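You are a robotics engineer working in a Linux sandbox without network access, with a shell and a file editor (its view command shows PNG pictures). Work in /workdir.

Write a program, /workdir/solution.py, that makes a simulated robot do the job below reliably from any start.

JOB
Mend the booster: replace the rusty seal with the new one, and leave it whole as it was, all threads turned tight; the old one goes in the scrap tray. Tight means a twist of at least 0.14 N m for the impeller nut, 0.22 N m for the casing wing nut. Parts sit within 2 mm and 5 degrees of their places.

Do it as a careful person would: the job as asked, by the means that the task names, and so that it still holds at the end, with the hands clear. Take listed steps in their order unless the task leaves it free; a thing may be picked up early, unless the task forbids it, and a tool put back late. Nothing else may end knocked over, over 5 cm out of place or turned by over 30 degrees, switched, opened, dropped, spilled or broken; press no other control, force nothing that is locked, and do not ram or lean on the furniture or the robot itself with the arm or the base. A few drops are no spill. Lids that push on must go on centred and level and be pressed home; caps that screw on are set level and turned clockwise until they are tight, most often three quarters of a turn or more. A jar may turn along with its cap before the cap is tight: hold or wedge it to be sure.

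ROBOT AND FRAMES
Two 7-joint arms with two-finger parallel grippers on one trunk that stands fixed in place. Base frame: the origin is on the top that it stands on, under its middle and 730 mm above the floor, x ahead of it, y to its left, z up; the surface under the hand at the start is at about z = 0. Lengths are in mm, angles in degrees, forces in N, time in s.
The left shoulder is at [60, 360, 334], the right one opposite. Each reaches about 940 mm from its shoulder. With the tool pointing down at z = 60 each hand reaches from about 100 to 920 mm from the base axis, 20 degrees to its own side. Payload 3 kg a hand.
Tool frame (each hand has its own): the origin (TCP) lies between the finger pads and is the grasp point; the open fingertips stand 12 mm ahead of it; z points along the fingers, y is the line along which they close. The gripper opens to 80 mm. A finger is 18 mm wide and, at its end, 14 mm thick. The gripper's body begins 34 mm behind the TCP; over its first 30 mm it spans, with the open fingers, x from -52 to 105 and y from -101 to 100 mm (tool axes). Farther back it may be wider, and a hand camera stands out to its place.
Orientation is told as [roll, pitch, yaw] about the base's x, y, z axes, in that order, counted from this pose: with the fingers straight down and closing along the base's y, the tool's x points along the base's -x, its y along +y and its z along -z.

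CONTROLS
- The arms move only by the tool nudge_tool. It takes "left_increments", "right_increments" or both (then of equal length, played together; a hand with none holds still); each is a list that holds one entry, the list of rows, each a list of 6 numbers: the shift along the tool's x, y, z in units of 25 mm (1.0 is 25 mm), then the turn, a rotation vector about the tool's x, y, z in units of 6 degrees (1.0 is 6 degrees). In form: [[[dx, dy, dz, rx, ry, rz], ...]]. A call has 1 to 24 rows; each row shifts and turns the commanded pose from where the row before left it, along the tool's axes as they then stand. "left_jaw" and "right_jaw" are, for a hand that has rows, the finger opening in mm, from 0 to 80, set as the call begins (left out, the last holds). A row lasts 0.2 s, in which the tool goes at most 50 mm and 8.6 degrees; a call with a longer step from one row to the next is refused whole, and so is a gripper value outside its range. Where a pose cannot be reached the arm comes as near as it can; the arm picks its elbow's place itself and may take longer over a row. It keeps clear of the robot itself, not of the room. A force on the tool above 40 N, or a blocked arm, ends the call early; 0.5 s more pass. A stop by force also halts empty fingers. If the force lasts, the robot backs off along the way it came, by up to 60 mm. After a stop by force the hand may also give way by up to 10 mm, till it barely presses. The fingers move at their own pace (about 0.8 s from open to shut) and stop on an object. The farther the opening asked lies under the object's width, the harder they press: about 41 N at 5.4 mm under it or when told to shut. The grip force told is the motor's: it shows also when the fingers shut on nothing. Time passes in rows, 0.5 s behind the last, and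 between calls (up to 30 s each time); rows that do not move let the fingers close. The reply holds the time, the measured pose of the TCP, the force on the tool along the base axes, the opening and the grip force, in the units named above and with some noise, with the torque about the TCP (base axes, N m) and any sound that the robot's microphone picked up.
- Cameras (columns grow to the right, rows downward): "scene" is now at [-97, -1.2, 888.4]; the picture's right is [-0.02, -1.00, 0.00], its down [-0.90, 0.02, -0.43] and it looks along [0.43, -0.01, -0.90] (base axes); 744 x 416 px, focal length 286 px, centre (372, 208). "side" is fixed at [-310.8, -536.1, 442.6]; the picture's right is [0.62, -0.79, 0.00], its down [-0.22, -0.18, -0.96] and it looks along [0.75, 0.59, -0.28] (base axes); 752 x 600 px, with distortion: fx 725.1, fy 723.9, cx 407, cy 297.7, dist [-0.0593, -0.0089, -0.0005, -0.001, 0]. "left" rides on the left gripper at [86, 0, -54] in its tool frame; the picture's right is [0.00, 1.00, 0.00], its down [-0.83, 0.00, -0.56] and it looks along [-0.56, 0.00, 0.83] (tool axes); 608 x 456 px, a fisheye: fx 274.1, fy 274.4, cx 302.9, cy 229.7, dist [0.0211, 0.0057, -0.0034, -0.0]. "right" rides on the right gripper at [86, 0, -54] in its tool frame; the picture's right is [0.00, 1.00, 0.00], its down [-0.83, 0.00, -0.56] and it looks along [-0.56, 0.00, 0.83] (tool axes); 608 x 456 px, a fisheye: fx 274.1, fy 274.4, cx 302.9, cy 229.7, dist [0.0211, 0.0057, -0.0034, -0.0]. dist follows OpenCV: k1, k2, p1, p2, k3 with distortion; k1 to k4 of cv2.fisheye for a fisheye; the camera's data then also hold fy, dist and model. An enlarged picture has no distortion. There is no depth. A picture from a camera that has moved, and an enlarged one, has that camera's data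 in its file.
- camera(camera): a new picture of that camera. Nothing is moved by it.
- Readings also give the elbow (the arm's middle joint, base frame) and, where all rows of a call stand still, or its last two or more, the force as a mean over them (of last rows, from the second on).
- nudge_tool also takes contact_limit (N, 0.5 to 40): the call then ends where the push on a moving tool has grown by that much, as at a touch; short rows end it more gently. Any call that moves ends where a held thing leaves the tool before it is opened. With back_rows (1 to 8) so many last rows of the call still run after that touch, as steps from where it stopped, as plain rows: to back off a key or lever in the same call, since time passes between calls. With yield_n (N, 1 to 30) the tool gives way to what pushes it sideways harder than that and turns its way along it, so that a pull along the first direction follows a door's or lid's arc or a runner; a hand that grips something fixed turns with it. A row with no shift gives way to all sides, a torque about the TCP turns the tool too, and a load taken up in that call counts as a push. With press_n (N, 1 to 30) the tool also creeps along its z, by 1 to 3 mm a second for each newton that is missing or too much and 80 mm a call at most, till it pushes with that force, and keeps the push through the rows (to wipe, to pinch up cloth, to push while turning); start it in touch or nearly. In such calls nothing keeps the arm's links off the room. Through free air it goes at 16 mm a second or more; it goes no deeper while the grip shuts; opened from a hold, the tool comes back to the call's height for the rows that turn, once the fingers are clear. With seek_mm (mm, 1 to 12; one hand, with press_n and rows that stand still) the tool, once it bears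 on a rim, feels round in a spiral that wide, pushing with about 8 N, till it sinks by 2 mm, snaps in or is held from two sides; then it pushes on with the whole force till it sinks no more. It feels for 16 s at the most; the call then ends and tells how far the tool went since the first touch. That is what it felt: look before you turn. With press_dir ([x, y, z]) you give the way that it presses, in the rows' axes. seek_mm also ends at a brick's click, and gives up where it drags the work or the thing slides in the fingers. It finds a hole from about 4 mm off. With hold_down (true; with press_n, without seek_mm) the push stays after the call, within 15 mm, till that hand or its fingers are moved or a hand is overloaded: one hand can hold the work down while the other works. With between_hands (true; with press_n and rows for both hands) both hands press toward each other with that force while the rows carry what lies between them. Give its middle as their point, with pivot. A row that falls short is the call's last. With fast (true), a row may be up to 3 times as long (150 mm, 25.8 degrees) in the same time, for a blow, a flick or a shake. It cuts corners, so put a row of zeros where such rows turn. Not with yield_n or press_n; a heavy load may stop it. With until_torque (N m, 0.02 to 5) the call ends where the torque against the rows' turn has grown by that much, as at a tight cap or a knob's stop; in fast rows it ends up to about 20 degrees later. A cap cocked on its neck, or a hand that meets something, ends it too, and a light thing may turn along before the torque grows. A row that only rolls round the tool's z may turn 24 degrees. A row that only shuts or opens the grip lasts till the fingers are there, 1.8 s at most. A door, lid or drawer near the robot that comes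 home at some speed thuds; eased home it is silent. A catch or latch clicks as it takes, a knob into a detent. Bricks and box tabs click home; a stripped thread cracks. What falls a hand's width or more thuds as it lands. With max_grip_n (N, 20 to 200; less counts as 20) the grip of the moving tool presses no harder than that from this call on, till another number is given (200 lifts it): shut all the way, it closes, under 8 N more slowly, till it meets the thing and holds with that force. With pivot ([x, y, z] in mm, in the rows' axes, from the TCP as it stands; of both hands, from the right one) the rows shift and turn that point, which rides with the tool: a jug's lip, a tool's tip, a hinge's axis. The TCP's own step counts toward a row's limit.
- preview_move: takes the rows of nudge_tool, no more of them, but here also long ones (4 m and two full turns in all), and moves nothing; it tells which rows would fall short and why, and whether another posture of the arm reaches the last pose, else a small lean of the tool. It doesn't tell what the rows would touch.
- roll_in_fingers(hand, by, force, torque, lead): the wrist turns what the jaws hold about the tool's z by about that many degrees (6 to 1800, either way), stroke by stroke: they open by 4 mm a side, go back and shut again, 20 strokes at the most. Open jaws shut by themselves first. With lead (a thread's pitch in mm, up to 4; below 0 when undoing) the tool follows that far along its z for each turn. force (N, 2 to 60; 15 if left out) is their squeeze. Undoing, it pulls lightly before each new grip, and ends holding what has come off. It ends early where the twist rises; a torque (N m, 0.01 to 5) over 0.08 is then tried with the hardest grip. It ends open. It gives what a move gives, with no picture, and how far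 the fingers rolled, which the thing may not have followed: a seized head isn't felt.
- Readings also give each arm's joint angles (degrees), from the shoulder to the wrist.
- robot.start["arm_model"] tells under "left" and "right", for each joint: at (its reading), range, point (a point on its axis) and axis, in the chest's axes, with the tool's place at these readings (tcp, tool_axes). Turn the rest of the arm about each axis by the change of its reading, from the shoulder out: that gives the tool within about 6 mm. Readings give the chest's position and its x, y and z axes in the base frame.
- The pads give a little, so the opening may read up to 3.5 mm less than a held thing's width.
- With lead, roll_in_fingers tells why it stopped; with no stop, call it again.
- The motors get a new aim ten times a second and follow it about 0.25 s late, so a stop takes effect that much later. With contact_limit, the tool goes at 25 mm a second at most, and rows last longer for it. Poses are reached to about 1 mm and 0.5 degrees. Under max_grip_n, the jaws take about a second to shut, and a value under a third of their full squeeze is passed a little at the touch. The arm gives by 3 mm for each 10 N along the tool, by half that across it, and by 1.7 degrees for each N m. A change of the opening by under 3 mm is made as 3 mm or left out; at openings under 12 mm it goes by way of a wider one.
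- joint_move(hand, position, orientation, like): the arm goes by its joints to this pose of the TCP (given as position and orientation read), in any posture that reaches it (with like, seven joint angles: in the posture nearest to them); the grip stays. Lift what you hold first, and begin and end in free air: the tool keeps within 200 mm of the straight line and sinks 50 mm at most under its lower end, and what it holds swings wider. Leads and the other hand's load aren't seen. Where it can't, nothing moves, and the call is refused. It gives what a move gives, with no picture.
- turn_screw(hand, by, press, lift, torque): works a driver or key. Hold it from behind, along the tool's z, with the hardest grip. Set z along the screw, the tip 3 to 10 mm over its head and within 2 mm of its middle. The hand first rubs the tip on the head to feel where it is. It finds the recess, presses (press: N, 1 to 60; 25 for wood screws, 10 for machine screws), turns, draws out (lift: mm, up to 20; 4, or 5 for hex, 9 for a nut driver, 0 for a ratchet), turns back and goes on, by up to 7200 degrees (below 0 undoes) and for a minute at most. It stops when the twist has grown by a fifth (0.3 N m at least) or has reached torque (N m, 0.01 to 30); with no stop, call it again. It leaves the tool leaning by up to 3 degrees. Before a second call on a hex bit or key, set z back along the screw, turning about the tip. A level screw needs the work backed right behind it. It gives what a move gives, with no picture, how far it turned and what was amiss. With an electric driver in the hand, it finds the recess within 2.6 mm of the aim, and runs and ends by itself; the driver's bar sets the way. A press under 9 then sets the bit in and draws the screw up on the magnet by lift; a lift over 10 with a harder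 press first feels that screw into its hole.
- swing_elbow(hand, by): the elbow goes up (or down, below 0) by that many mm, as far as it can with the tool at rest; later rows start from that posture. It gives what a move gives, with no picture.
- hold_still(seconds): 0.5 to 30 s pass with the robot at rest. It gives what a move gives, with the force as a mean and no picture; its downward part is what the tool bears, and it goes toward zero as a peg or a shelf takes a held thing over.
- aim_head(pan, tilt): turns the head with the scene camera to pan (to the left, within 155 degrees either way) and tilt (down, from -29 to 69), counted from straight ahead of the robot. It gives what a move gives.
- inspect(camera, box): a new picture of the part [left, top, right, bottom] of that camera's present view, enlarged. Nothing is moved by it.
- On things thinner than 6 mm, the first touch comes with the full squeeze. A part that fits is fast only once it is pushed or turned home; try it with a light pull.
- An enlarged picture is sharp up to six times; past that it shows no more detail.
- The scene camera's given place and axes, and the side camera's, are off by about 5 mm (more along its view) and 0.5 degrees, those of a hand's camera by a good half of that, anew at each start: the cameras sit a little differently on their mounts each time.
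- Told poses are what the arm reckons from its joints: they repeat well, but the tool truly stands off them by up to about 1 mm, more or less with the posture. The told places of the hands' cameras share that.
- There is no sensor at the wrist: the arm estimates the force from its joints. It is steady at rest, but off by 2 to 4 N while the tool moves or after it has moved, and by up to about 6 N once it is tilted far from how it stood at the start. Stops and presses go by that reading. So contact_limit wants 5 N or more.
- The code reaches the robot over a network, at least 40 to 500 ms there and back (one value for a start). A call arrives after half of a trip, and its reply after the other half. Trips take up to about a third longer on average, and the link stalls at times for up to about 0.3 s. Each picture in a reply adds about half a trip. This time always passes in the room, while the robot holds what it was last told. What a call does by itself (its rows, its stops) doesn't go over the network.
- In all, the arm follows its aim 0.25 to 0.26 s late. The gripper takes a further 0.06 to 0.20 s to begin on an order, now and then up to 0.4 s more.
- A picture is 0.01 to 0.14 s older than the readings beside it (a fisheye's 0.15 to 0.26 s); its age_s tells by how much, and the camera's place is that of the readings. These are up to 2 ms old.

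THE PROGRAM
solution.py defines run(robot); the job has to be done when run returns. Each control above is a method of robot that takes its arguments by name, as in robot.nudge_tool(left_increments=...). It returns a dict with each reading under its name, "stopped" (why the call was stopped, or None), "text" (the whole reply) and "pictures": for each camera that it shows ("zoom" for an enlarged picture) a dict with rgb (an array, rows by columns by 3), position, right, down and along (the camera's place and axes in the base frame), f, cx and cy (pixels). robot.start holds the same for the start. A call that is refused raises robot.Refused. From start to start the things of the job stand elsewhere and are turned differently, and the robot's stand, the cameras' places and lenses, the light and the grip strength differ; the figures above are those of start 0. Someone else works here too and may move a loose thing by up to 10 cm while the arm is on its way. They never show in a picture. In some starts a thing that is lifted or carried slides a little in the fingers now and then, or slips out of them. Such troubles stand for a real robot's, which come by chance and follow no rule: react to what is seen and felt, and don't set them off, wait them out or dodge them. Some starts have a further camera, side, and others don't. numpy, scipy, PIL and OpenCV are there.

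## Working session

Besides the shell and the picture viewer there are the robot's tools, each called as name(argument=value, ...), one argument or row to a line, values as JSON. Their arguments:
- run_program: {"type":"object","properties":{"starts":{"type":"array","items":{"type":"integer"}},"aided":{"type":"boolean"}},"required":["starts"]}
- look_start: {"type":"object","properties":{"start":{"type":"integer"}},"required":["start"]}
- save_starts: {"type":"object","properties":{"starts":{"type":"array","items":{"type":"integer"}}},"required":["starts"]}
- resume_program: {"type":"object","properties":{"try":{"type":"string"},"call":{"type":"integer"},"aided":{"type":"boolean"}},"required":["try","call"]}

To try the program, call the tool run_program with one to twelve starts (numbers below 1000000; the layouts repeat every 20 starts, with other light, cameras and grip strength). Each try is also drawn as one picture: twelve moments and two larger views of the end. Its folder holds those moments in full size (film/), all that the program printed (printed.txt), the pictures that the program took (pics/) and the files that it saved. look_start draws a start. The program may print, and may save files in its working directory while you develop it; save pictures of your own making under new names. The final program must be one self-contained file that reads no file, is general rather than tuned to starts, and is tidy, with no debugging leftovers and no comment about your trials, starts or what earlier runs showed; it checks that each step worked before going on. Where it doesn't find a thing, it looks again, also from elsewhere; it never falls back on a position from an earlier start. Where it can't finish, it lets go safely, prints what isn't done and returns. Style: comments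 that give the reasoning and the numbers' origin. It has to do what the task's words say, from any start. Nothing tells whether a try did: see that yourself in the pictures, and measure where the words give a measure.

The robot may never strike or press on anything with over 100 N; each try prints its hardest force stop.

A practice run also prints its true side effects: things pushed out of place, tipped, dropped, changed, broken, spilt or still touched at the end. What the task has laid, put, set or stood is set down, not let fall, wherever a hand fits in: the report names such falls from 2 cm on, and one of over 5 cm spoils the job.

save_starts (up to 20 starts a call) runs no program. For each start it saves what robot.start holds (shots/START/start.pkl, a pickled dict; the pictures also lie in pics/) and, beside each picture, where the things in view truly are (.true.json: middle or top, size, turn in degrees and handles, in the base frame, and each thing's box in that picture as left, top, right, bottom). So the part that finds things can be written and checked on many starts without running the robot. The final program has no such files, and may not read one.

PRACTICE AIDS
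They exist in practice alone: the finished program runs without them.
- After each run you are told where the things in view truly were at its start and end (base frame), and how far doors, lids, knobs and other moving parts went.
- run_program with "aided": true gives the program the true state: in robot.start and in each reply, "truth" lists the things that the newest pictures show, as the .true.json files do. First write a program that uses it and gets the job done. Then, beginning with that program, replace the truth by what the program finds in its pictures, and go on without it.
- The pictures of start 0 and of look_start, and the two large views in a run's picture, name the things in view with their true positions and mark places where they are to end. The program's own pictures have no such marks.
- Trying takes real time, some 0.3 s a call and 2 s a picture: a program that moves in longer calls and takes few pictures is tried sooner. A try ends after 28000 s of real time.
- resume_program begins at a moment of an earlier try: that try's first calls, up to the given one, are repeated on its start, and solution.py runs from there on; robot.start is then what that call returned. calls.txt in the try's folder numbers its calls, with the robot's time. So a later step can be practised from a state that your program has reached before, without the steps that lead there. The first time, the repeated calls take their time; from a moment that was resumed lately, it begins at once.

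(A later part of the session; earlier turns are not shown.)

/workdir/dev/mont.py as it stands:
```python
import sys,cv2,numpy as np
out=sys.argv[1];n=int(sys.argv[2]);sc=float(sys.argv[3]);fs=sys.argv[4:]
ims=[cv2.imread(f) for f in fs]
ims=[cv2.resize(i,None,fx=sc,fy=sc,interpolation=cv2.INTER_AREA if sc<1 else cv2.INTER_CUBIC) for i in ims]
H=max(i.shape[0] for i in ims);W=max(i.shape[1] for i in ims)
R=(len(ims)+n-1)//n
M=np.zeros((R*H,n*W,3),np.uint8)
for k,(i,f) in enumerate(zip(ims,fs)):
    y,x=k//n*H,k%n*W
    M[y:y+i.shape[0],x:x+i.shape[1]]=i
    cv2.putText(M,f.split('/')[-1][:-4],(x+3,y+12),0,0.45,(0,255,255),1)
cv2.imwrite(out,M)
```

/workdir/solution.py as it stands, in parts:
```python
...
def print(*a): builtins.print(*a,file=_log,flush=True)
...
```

View /tmp/m2.png

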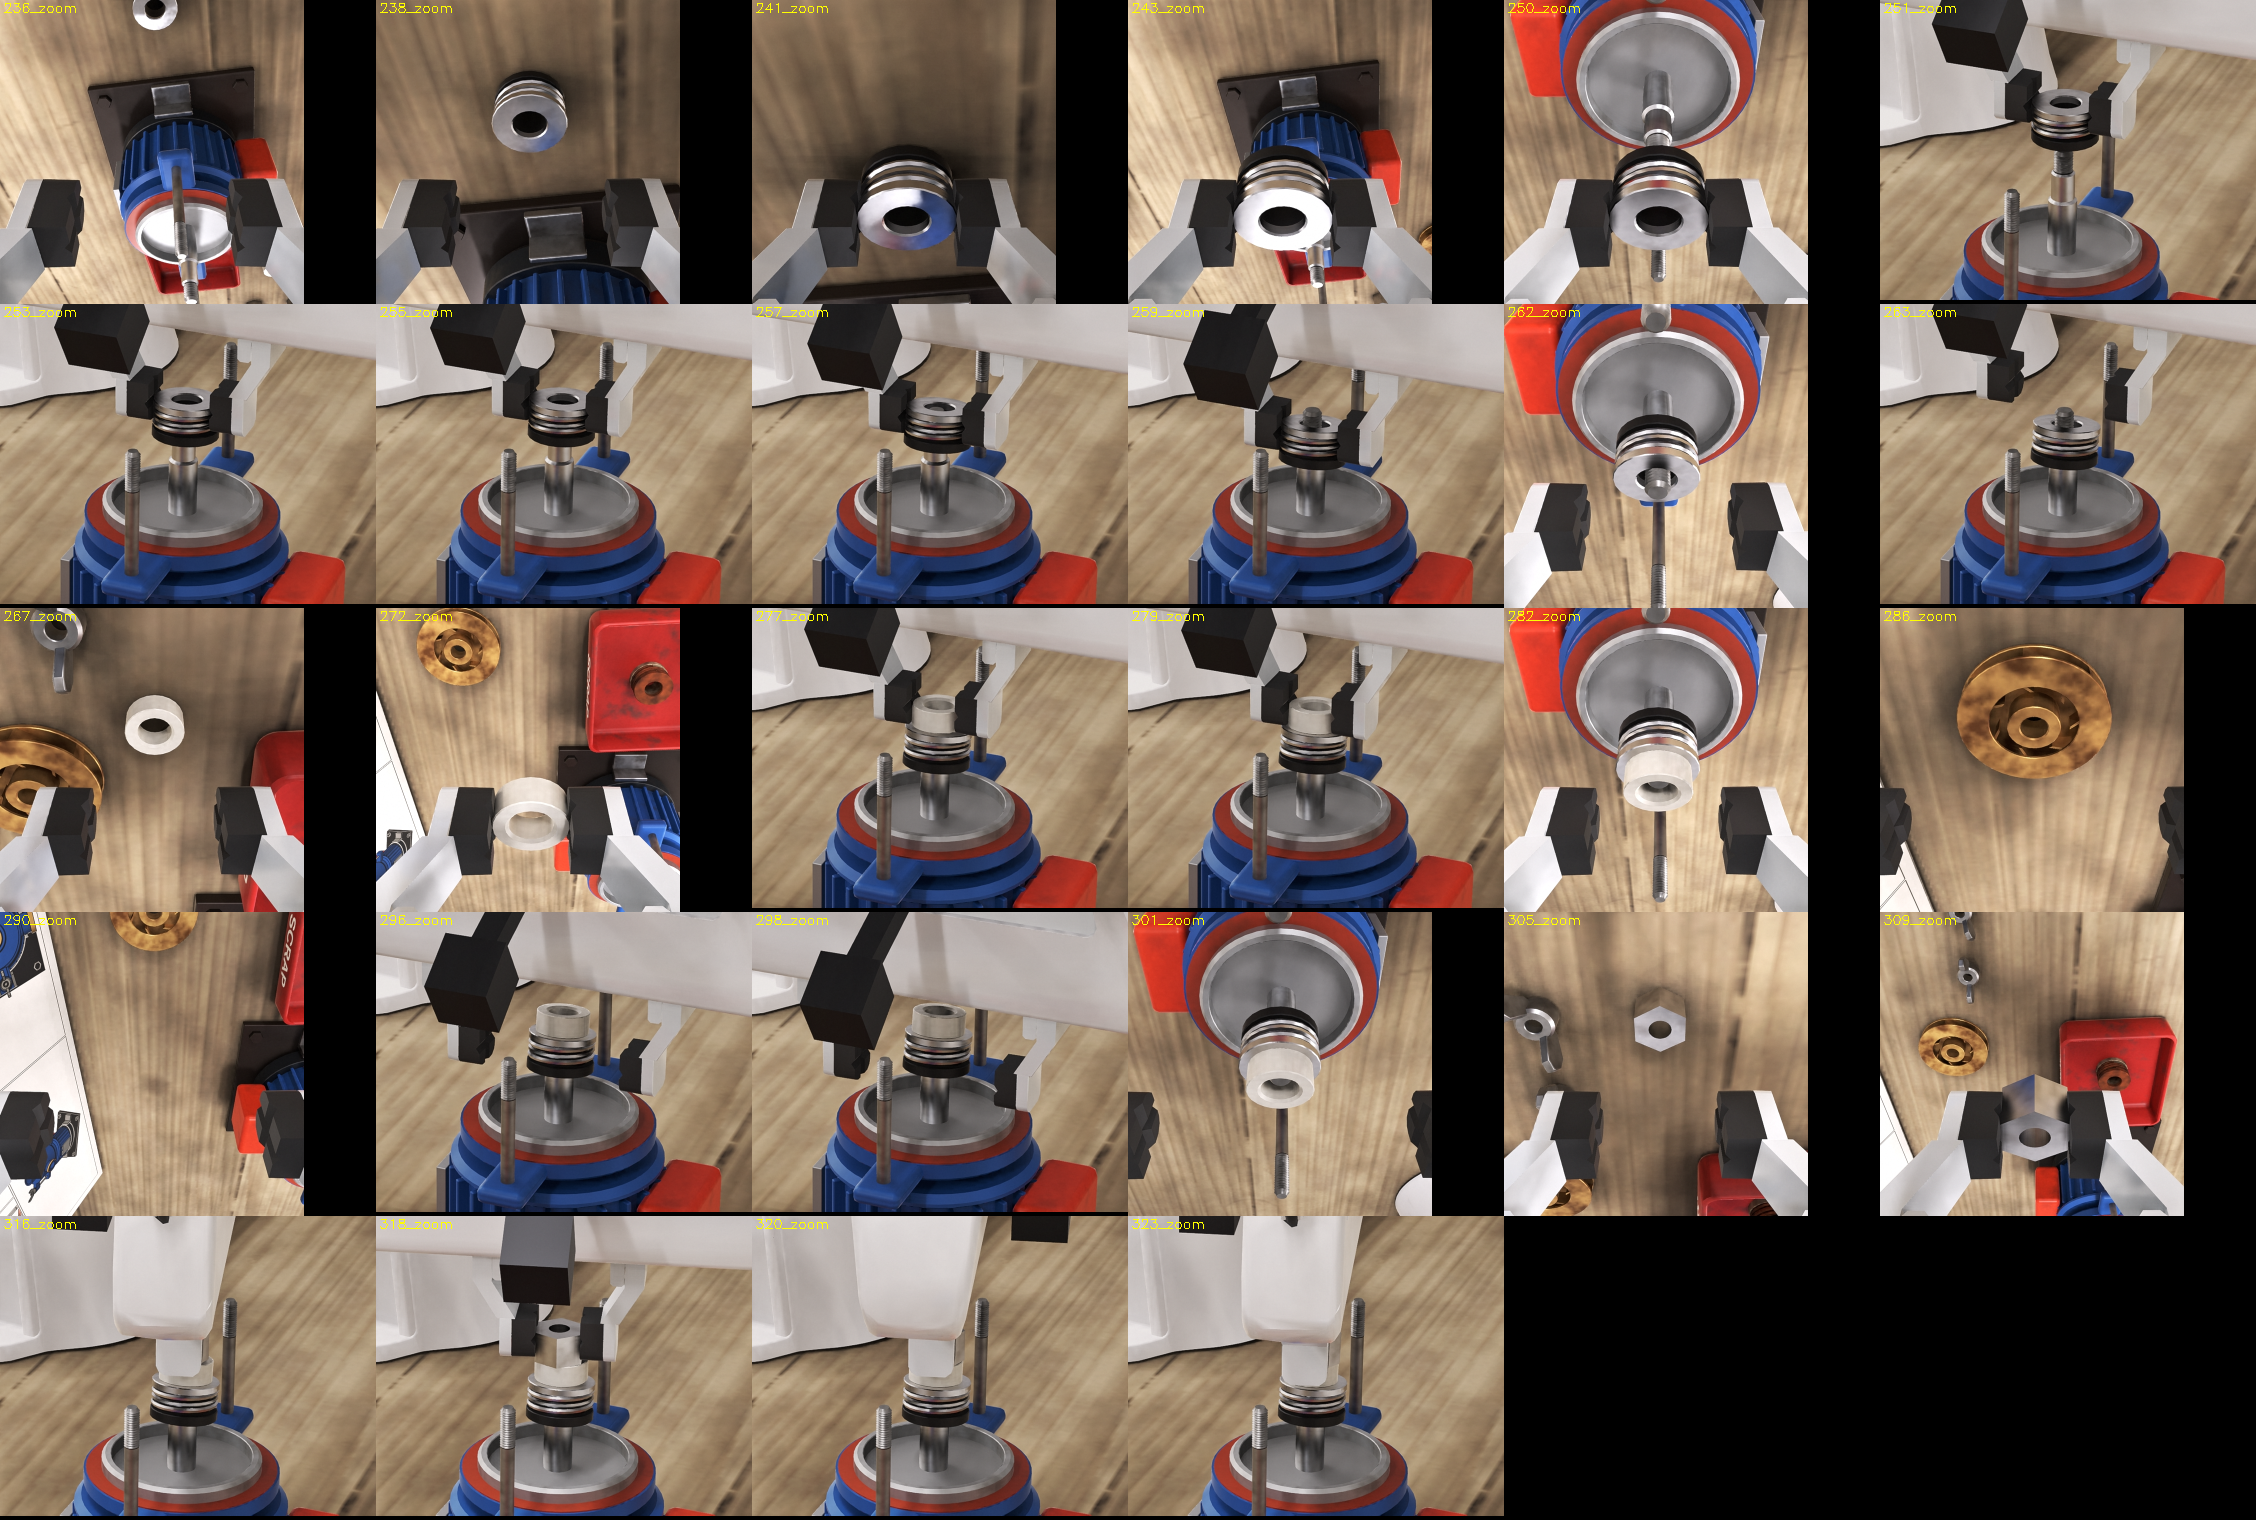

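```bash
cd /workdir
grep -n -i -A3 "preview" runs/008_start9/log.txt | cut -c1-400 | head -20; sed -n '/^def run/,$p' runs/008_start9/solution.py | head -40; ls runs/002_start9/pics runs/006_start9/pics | grep png | tr '\n' ' '; cat runs/009_start9/pics/250_zoom.json; python3 -c "
import pickle;d=pickle.load(open('shots/9/start.pkl','rb'));print(d.keys());print(d['arm_model'])"
```

```text
def run(robot):
    A=Arm(robot,'right'); L=Arm(robot,'left'); side=robot.start['pictures']['side']
    C=np.array([255.,40,0])
    L.go([480,440,540])
    A.go([400,-100,380],Rof([0,0,30]))
    A.go(C+[0,0,230],Rof([0,0,90]))
    for i in range(4): A.seq([('w',1)],tag='still')
    for i in range(8): A.go(A.p+[0.3,0,0])
    for i in range(8): A.go(A.p+[-0.3,0,0])
    for i in range(5): A.go(A.p+[0,0,-3],step=1)
    for i in range(2): r=robot.hold_still(seconds=2);A.show(r,'hold')
    for i in range(3):
        A.go(A.p+[0,0,30]); A.go(A.p-[0,0,30])
    print(A.last['right_joint angles'],A.last['right_elbow'])
    r=robot.swing_elbow(hand='right',by=200);A.show(r,'swing');print(r['right_joint angles'],r['right_elbow'])
    r=robot.preview_move(right_increments=[A.rows([150,-100,60],Rof([0,0,90]),n=2)]);print({k:v for k,v in r.items() if k!='truth'})
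    r=robot.preview_move(right_increments=[A.rows([350,-100,60],Rof([0,0,90]),n=1)]);print({k:v for k,v in r.items() if k!='truth'})
    # the hand seen from the side camera
    A.go([330,-150,230],Rof([0,0,128]))
    r=zoom(robot,'side',side,[330,-150,330],170)
    A.go([330,-150,230],Rof([0,0,38]))
    r=zoom(robot,'side',side,[330,-150,330],170)
    # probe the back of the hand against the casing's right lug/wing nut: wing tip at y=-36.5 (z 142), lug at y=-27.5
    for z in (100,75,45,20):
        A.go([255,-130,230],Rof([0,0,90]),jaw=30) if z==100 else None
        if z<45: break
        A.go([255,-130,z],step=20)
        A.go([255,-55,z],step=1.5,contact_limit=5)
        r=zoom(robot,'side',side,[255,-50,z+50],130)
        A.go([255,-130,z])
000_left.png 000_right.png 000_scene.png 000_side.png 001_zoom.png 002_zoom.png 003_zoom.png 004_zoom.png 005_zoom.png 006_zoom.png 007_zoom.png 011_left.png 012_zoom.png 014_left.png 016_zoom.png 018_left.png 019_zoom.png 023_left.png 024_zoom.png 000_left.png 000_right.png 000_scene.png 000_side.png 044_zoom.png 046_zoom.png 092_zoom.png 094_zoom.png 107_zoom.png 108_right.png 117_zoom.png 118_zoom.png 122_zoom.png 133_zoom.png 144_zoom.png 156_zoom.png 158_zoom.png 165_zoom.png 167_zoom.png {"position": [255.0, -44.2, 206.3], "right": [-1.0, -0.0034, 0.0011], "down": [-0.0023, 0.826, 0.5638], "along": [-0.0029, 0.5638, -0.826], "f": 728.8, "cx": 313.5, "cy": 174.5, "age_s": 0.204}dict_keys(['stopped', 'text', 'time_s', 'left_position', 'left_orientation', 'left_ft_force', 'left_moment', 'left_opening', 'left_gripper_force', 'left_joint angles', 'left_elbow', 'right_position', 'right_orientation', 'right_ft_force', 'right_moment', 'right_opening', 'right_gripper_force', 'right_joint angles', 'right_elbow', 'chest position', 'chest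 axes', 'head pan, tilt', 'pictures', 'arm_model'])
{'left': {'at': [3.89, -19.19, 1.62, 138.16, 0.62, 61.05, 5.08], 'range': [[-164.0, 164.0], [-99.0, 99.0], [-164.0, 164.0], [6.0, 174.0], [-164.0, 164.0], [-33.0, 179.0], [-209.0, 119.0]], 'point': [[60.0, 360.0, 0.0], [60.0, 360.0, 0.0], [-43.6, 367.0, 298.5], [33.9, 359.4, 325.6], [408.2, 325.0, 211.7], [408.2, 325.0, 211.7], [495.8, 317.1, 104.7]], 'axis': [[0.0, 0.0, -1.0], [0.0678, 0.9977, 0.0], [0.328, -0.0223, -0.9444], [0.0944, 0.9955, 0.0093], [-0.8713, 0.0781, 0.4845], [0.0893, 0.996, -0.0001], [0.0004, 0.0001, 1.0]], 'slides': [False, False, False, False, False, False, False], 'tcp': [495.8, 317.1, 4.7], 'tool_axes': [[-1.0, 0.0008, 0.0004], [0.0008, 1.0, -0.0001], [-0.0004, -0.0001, -1.0]]}, 'right': {'at': [11.8, 3.3, 4.93, 112.05, -0.32, 64.64, 16.86], 'range': [[-164.0, 164.0], [-99.0, 99.0], [-164.0, 164.0], [6.0, 174.0], [-164.0, 164.0], [-33.0, 179.0], [-209.0, 119.0]], 'point': [[60.0, -360.0, 0.0], [60.0, -360.0, 0.0], [77.8, -356.3, 315.5], [156.7, -332.6, 310.8], [522.8, -222.1, 221.0], [522.8, -222.1, 221.0], [607.0, -196.6, 114.0]], 'axis': [[0.0, 0.0, 1.0], [-0.2044, 0.9789, 0.0], [0.0564, 0.0118, 0.9983], [-0.2876, 0.9577, 0.0049], [0.865, 0.262, -0.4279], [-0.2899, 0.957, -0.0001], [0.0004, 0.0, -1.0]], 'slides': [False, False, False, False, False, False, False], 'tcp': [607.1, -196.6, 14.0], 'tool_axes': [[-1.0, 0.0, -0.0004], [0.0, 1.0, 0.0], [0.0004, 0.0, -1.0]]}}
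```

```bash
cd /workdir; python3 dev/mont.py /tmp/m2.png 4 0.75 runs/002_start9/pics/*.png shots/{15,4}/pics/000_side.png 2>&1 | tail -1; ls shots/*/pics/000_side.png
```

```text
shots/0/pics/000_side.png
shots/1/pics/000_side.png
shots/10/pics/000_side.png
shots/11/pics/000_side.png
shots/12/pics/000_side.png
shots/13/pics/000_side.png
shots/14/pics/000_side.png
shots/15/pics/000_side.png
shots/16/pics/000_side.png
shots/17/pics/000_side.png
shots/18/pics/000_side.png
shots/19/pics/000_side.png
shots/2/pics/000_side.png
shots/3/pics/000_side.png
shots/4/pics/000_side.png
shots/5/pics/000_side.png
shots/6/pics/000_side.png
shots/7/pics/000_side.png
shots/8/pics/000_side.png
shots/9/pics/000_side.png
```

View /tmp/m2.png

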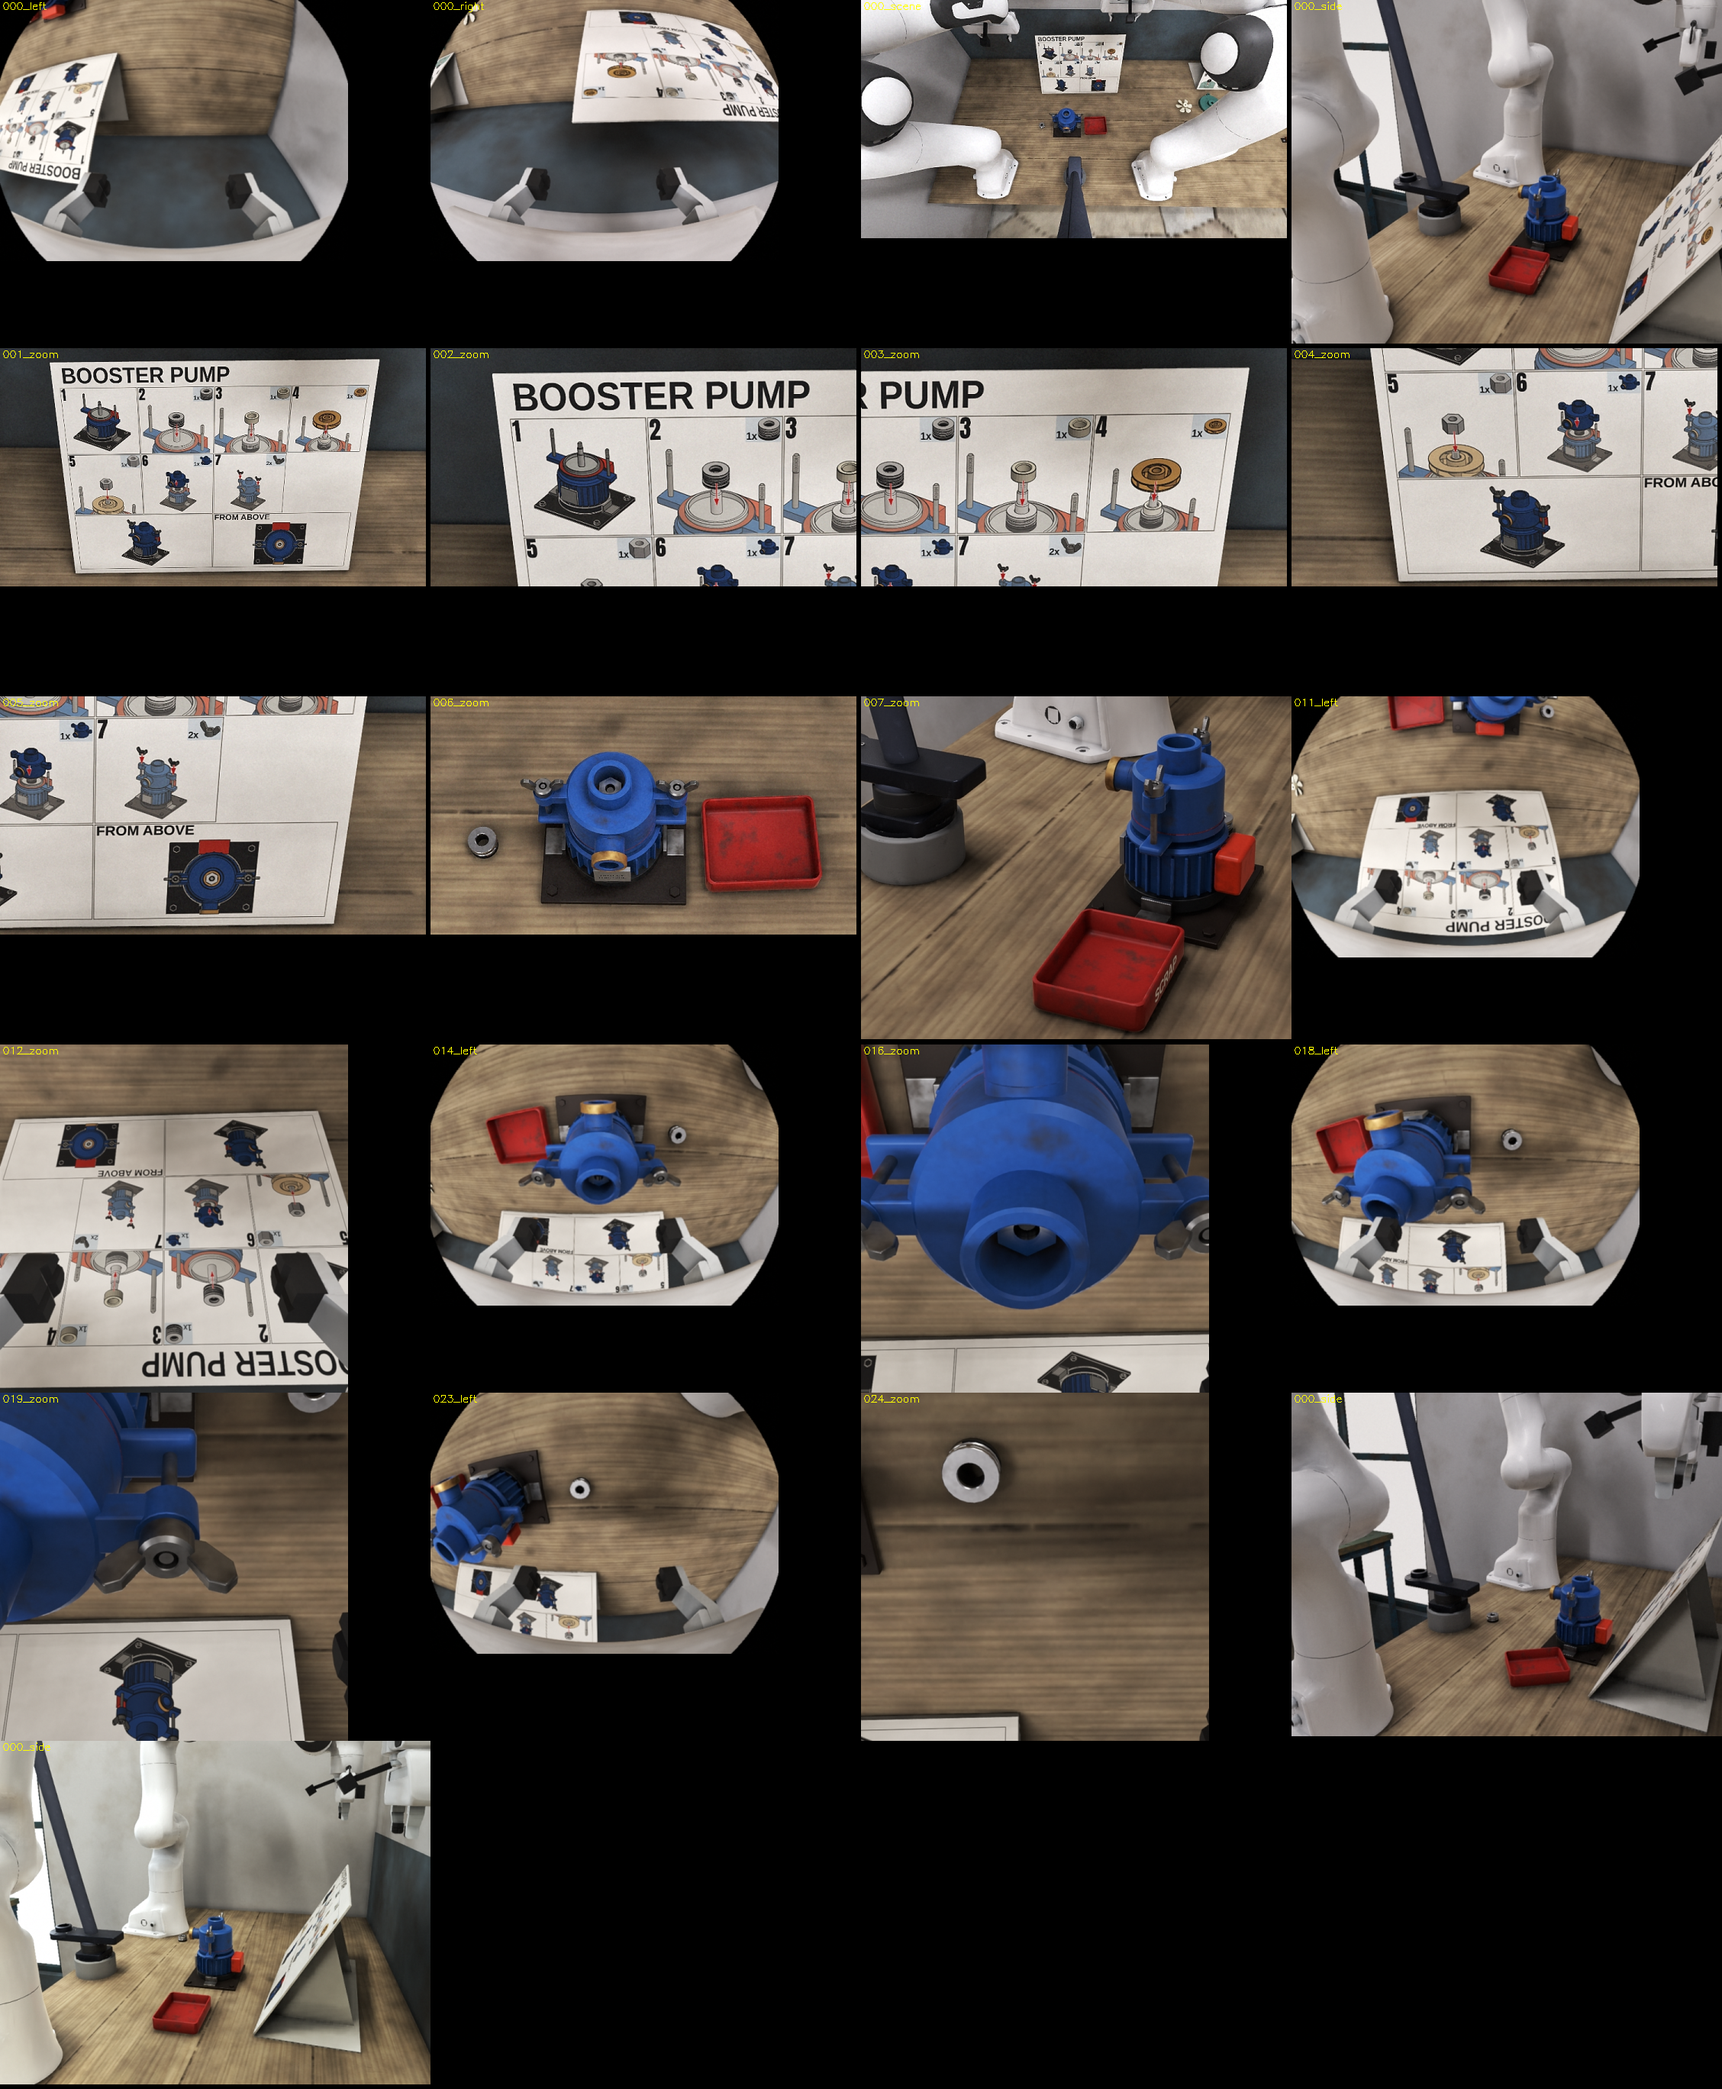

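```bash
cd /workdir; grep -n "reach" runs/008_start9/log.txt | cut -c1-700; python3 dev/mont.py /tmp/m1.png 5 0.62 runs/006_start9/pics/{044,046,092,094,107,117,118,122,133,144,156,158,165,167}_zoom.png runs/006_start9/pics/108_right.png
```

```text
38:swing t 49.0 [255.0, 39.7, 215.1] [-0.2, 0.1, 89.9] F [-0.2, 1.9, 1.2] M [-0.11, -0.1, 0.12] op 80.2 0.0 q7 -29.2  right hand out of reach, approached as far as the arm can: row 1
40:{'stopped': None, 'text': 'every row is in reach', 'every row is in reach': '', 'pictures': {}}
41:{'stopped': None, 'text': 'every row is in reach', 'every row is in reach': '', 'pictures': {}}
```

View /tmp/m1.png

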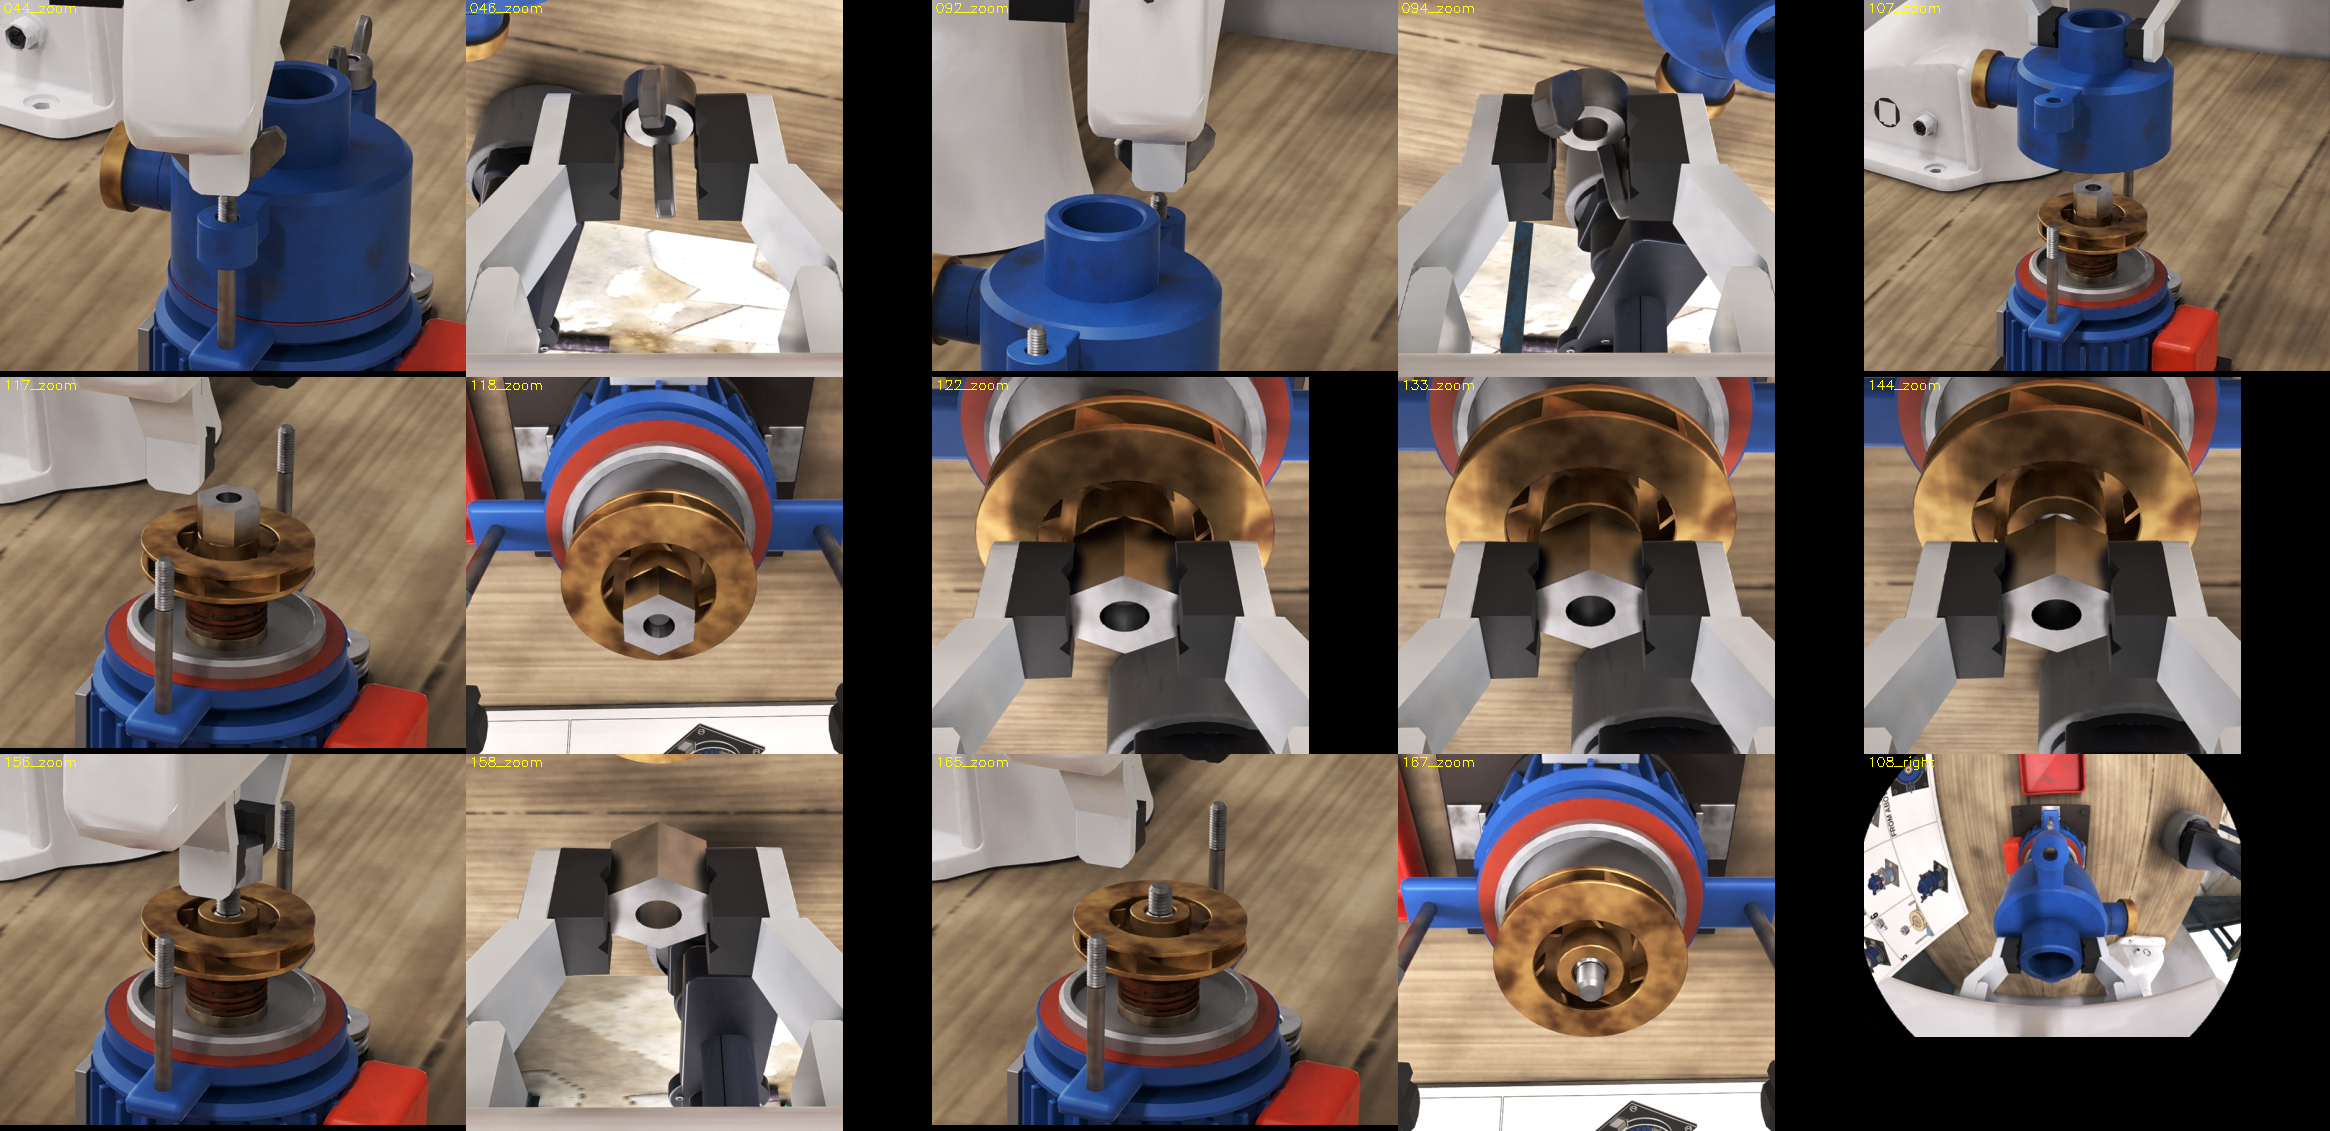

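```bash
cd /workdir; python3 dev/mont.py /tmp/m2.png 3 0.8 runs/008_start9/pics/*zoom.png; grep -n "go \[255  -55\|go \[255 -55" runs/008_start9/log.txt | cut -c1-200; sed -n 1,37p runs/008_start9/log.txt | cut -c1-150
```

```text
46:go [255 -55 100] t 69.0 [254.5, -86.7, 99.8] [0.0, -0.2, 90.1] F [-1.2, -1.3, 0.7] M [0.09, -0.04, 0.09] op 29.6 0.0 q7 -38.9 stopped in row 7 (right hand): the force on the tool changed by as much
49:go [255 -55  75] t 80.0 [254.9, -87.8, 74.7] [0.0, -0.3, 90.0] F [-0.2, -2.1, 0.4] M [0.14, -0.02, 0.14] op 29.6 0.2 q7 -32.5 stopped in row 7 (right hand): the force on the tool changed by as much
52:go [255 -55  45] t 92.0 [255.2, -79.0, 45.5] [0.0, -0.3, 90.0] F [0.6, -2.8, 0.7] M [0.23, 0.08, 0.11] op 29.6 0.0 q7 -21.6 stopped in row 13 (right hand): the force on the tool changed by as much 
go [480 440 540] t 1.9 [479.4, 440.1, 540.4] [-0.1, 0.0, -0.1] F [-0.2, -0.5, 0.1] M [0.09, -0.17, -0.08] op 80.2 0.0 q7 -8.3  
go [ 400 -100  380] t 4.0 [399.3, -99.8, 379.6] [-0.1, -0.3, 30.1] F [1.1, 0.0, 0.0] M [0.06, 0.08, 0.11] op 80.2 0.0 q7 2.7  
go [255.  40. 230.] t 6.5 [254.5, 40.1, 229.7] [-0.2, 0.2, 90.1] F [0.3, 0.4, 0.4] M [0.0, -0.01, 0.13] op 80.2 0.1 q7 -29.7  
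still t 7.6 [254.9, 39.8, 230.1] [-0.2, 0.1, 89.8] F [0.1, 0.5, 0.2] M [-0.01, 0.02, 0.13] op 80.2 0.1 q7 -29.7  
still t 8.6 [254.9, 39.9, 230.0] [-0.1, 0.1, 89.8] F [0.1, 0.5, 0.3] M [0.0, 0.01, 0.14] op 80.2 0.0 q7 -29.7  
still t 9.7 [254.9, 39.8, 230.0] [-0.1, 0.1, 89.8] F [0.2, 0.6, 0.3] M [0.0, 0.01, 0.15] op 80.2 0.0 q7 -29.7  
still t 10.8 [254.9, 39.8, 230.0] [-0.1, 0.1, 89.8] F [0.3, 0.6, 0.1] M [-0.01, 0.0, 0.13] op 80.2 0.1 q7 -29.7  
go [255.3  40.  230. ] t 11.8 [254.9, 39.8, 230.0] [-0.2, 0.1, 89.8] F [0.2, 0.6, 0.3] M [-0.01, 0.02, 0.13] op 80.2 0.0 q7 -29.7  
go [255.6  40.  230. ] t 12.9 [255.8, 39.9, 230.1] [-0.1, 0.1, 89.8] F [-0.3, 0.4, 0.2] M [-0.04, 0.05, 0.08] op 80.2 0.1 q7 -29.8  
go [255.9  40.  230. ] t 13.9 [255.8, 39.9, 230.1] [-0.2, 0.1, 89.8] F [-0.2, 0.4, 0.1] M [-0.05, 0.04, 0.07] op 80.2 0.0 q7 -29.8  
go [256.2  40.  230. ] t 15.0 [255.8, 40.0, 230.1] [-0.1, 0.1, 89.8] F [-0.3, 0.4, 0.3] M [-0.04, 0.04, 0.1] op 80.2 0.1 q7 -29.8  
go [256.5  40.  230. ] t 16.0 [256.9, 39.9, 229.8] [-0.1, 0.1, 89.8] F [-0.8, 0.7, 0.2] M [-0.01, -0.1, 0.1] op 80.2 0.0 q7 -29.9  
go [256.8  40.  230. ] t 17.1 [256.9, 39.9, 229.9] [-0.1, 0.1, 89.8] F [-0.8, 0.6, 0.2] M [-0.02, -0.09, 0.09] op 80.2 0.0 q7 -29.9  
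go [257.1  40.  230. ] t 18.2 [256.9, 39.9, 229.9] [-0.1, 0.1, 89.8] F [-0.9, 0.7, 0.1] M [-0.01, -0.12, 0.1] op 80.2 0.1 q7 -29.9  
go [257.4  40.  230. ] t 19.3 [256.9, 39.9, 229.9] [-0.1, 0.1, 89.8] F [-0.8, 0.8, 0.2] M [-0.01, -0.1, 0.09] op 80.2 0.0 q7 -29.9  
go [257.1  40.  230. ] t 20.4 [256.9, 39.9, 229.9] [-0.1, 0.1, 89.8] F [-0.9, 0.7, 0.2] M [-0.01, -0.09, 0.1] op 80.2 0.0 q7 -29.9  
go [256.8  40.  230. ] t 21.4 [256.9, 39.9, 229.9] [-0.1, 0.1, 89.8] F [-0.9, 0.8, 0.2] M [-0.01, -0.12, 0.09] op 80.2 0.0 q7 -29.9  
go [256.5  40.  230. ] t 22.6 [256.9, 39.9, 229.9] [-0.1, 0.1, 89.8] F [-0.9, 0.7, 0.2] M [-0.01, -0.12, 0.11] op 80.2 0.0 q7 -29.9  
go [256.2  40.  230. ] t 23.6 [255.8, 40.0, 230.0] [-0.2, 0.1, 89.8] F [0.1, 0.8, 0.1] M [0.02, -0.05, 0.1] op 80.2 0.1 q7 -29.8  
go [255.9  40.  230. ] t 24.7 [255.8, 40.0, 230.0] [-0.1, 0.1, 89.8] F [0.0, 0.7, 0.0] M [0.02, -0.08, 0.08] op 80.2 0.0 q7 -29.8  
go [255.6  40.  230. ] t 25.9 [255.8, 40.0, 230.0] [-0.1, 0.1, 89.8] F [0.1, 0.7, 0.0] M [0.04, -0.07, 0.08] op 80.2 0.0 q7 -29.8  
go [255.3  40.  230. ] t 27.0 [255.8, 40.0, 230.0] [-0.1, 0.1, 89.8] F [0.1, 0.6, 0.0] M [0.04, -0.07, 0.09] op 80.2 0.0 q7 -29.8  
go [255.  40. 230.] t 28.1 [255.1, 39.9, 229.9] [-0.2, 0.1, 89.8] F [0.5, 0.6, -0.4] M [0.04, -0.03, -0.01] op 80.2 0.1 q7 -29.7  
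go [255.  40. 227.] t 29.6 [254.9, 40.0, 226.7] [-0.1, 0.1, 89.8] F [0.4, 0.6, 0.9] M [0.06, 0.06, 0.13] op 80.2 0.1 q7 -29.6  
go [255.  40. 224.] t 31.2 [255.0, 40.2, 223.9] [-0.1, 0.1, 89.8] F [0.2, 1.2, 1.7] M [-0.12, 0.09, -0.02] op 80.2 0.0 q7 -29.5  
go [255.  40. 221.] t 32.6 [255.2, 40.3, 221.2] [-0.1, 0.1, 89.8] F [-0.1, 1.3, 1.4] M [-0.09, 0.05, 0.16] op 80.2 0.1 q7 -29.3  
go [255.  40. 218.] t 34.1 [255.0, 40.4, 217.8] [-0.2, 0.1, 89.8] F [-0.2, 1.0, 2.2] M [-0.08, 0.01, 0.11] op 80.2 0.1 q7 -29.2  
go [255.  40. 215.] t 35.6 [255.1, 40.8, 215.1] [-0.1, 0.1, 89.8] F [-0.4, 1.2, 2.7] M [-0.01, -0.11, 0.08] op 80.2 0.1 q7 -29.1  
hold t 38.4 [255.1, 40.7, 215.2] [-0.1, 0.1, 89.8] F [-0.5, 1.3, 2.8] M [-0.02, -0.11, 0.09] op 80.2 0.1 q7 -29.1  
hold t 41.3 [255.1, 40.7, 215.2] [-0.1, 0.1, 89.8] F [-0.4, 1.3, 2.7] M [-0.02, -0.11, 0.09] op 80.2 0.1 q7 -29.1  
go [255.  40. 245.] t 42.4 [254.9, 40.3, 245.3] [-0.2, 0.0, 89.8] F [-0.4, 1.2, -1.1] M [-0.04, -0.06, 0.01] op 80.2 0.1 q7 -30.3  
go [255.  40. 215.] t 43.5 [255.3, 40.6, 215.4] [-0.1, 0.1, 89.8] F [-0.4, 0.4, 1.6] M [-0.02, -0.08, 0.16] op 80.2 0.1 q7 -29.1  
go [255.  40. 245.] t 44.5 [255.0, 39.9, 245.8] [-0.2, 0.0, 89.8] F [0.1, 2.2, -2.0] M [-0.17, -0.08, -0.05] op 80.2 0.0 q7 -30.4  
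go [255.  40. 215.] t 45.6 [255.3, 40.4, 215.4] [-0.1, 0.1, 89.8] F [0.4, 1.1, 1.5] M [-0.1, -0.02, 0.1] op 80.2 0.1 q7 -29.1  
go [255.  40. 245.] t 46.8 [254.8, 39.5, 245.3] [-0.2, 0.0, 89.8] F [0.1, 0.1, -1.1] M [0.04, 0.12, 0.07] op 80.2 0.1 q7 -30.4  
go [255.  40. 215.] t 47.8 [255.1, 40.1, 215.2] [-0.2, 0.1, 89.9] F [-0.2, 1.8, 1.3] M [-0.13, -0.09, 0.11] op 80.2 0.0 q7 -29.2  
[40.1, -7.7, 24.2, 146.0, 4.5, 41.2, -29.2] [63.1, -312.9, 657.0]
```

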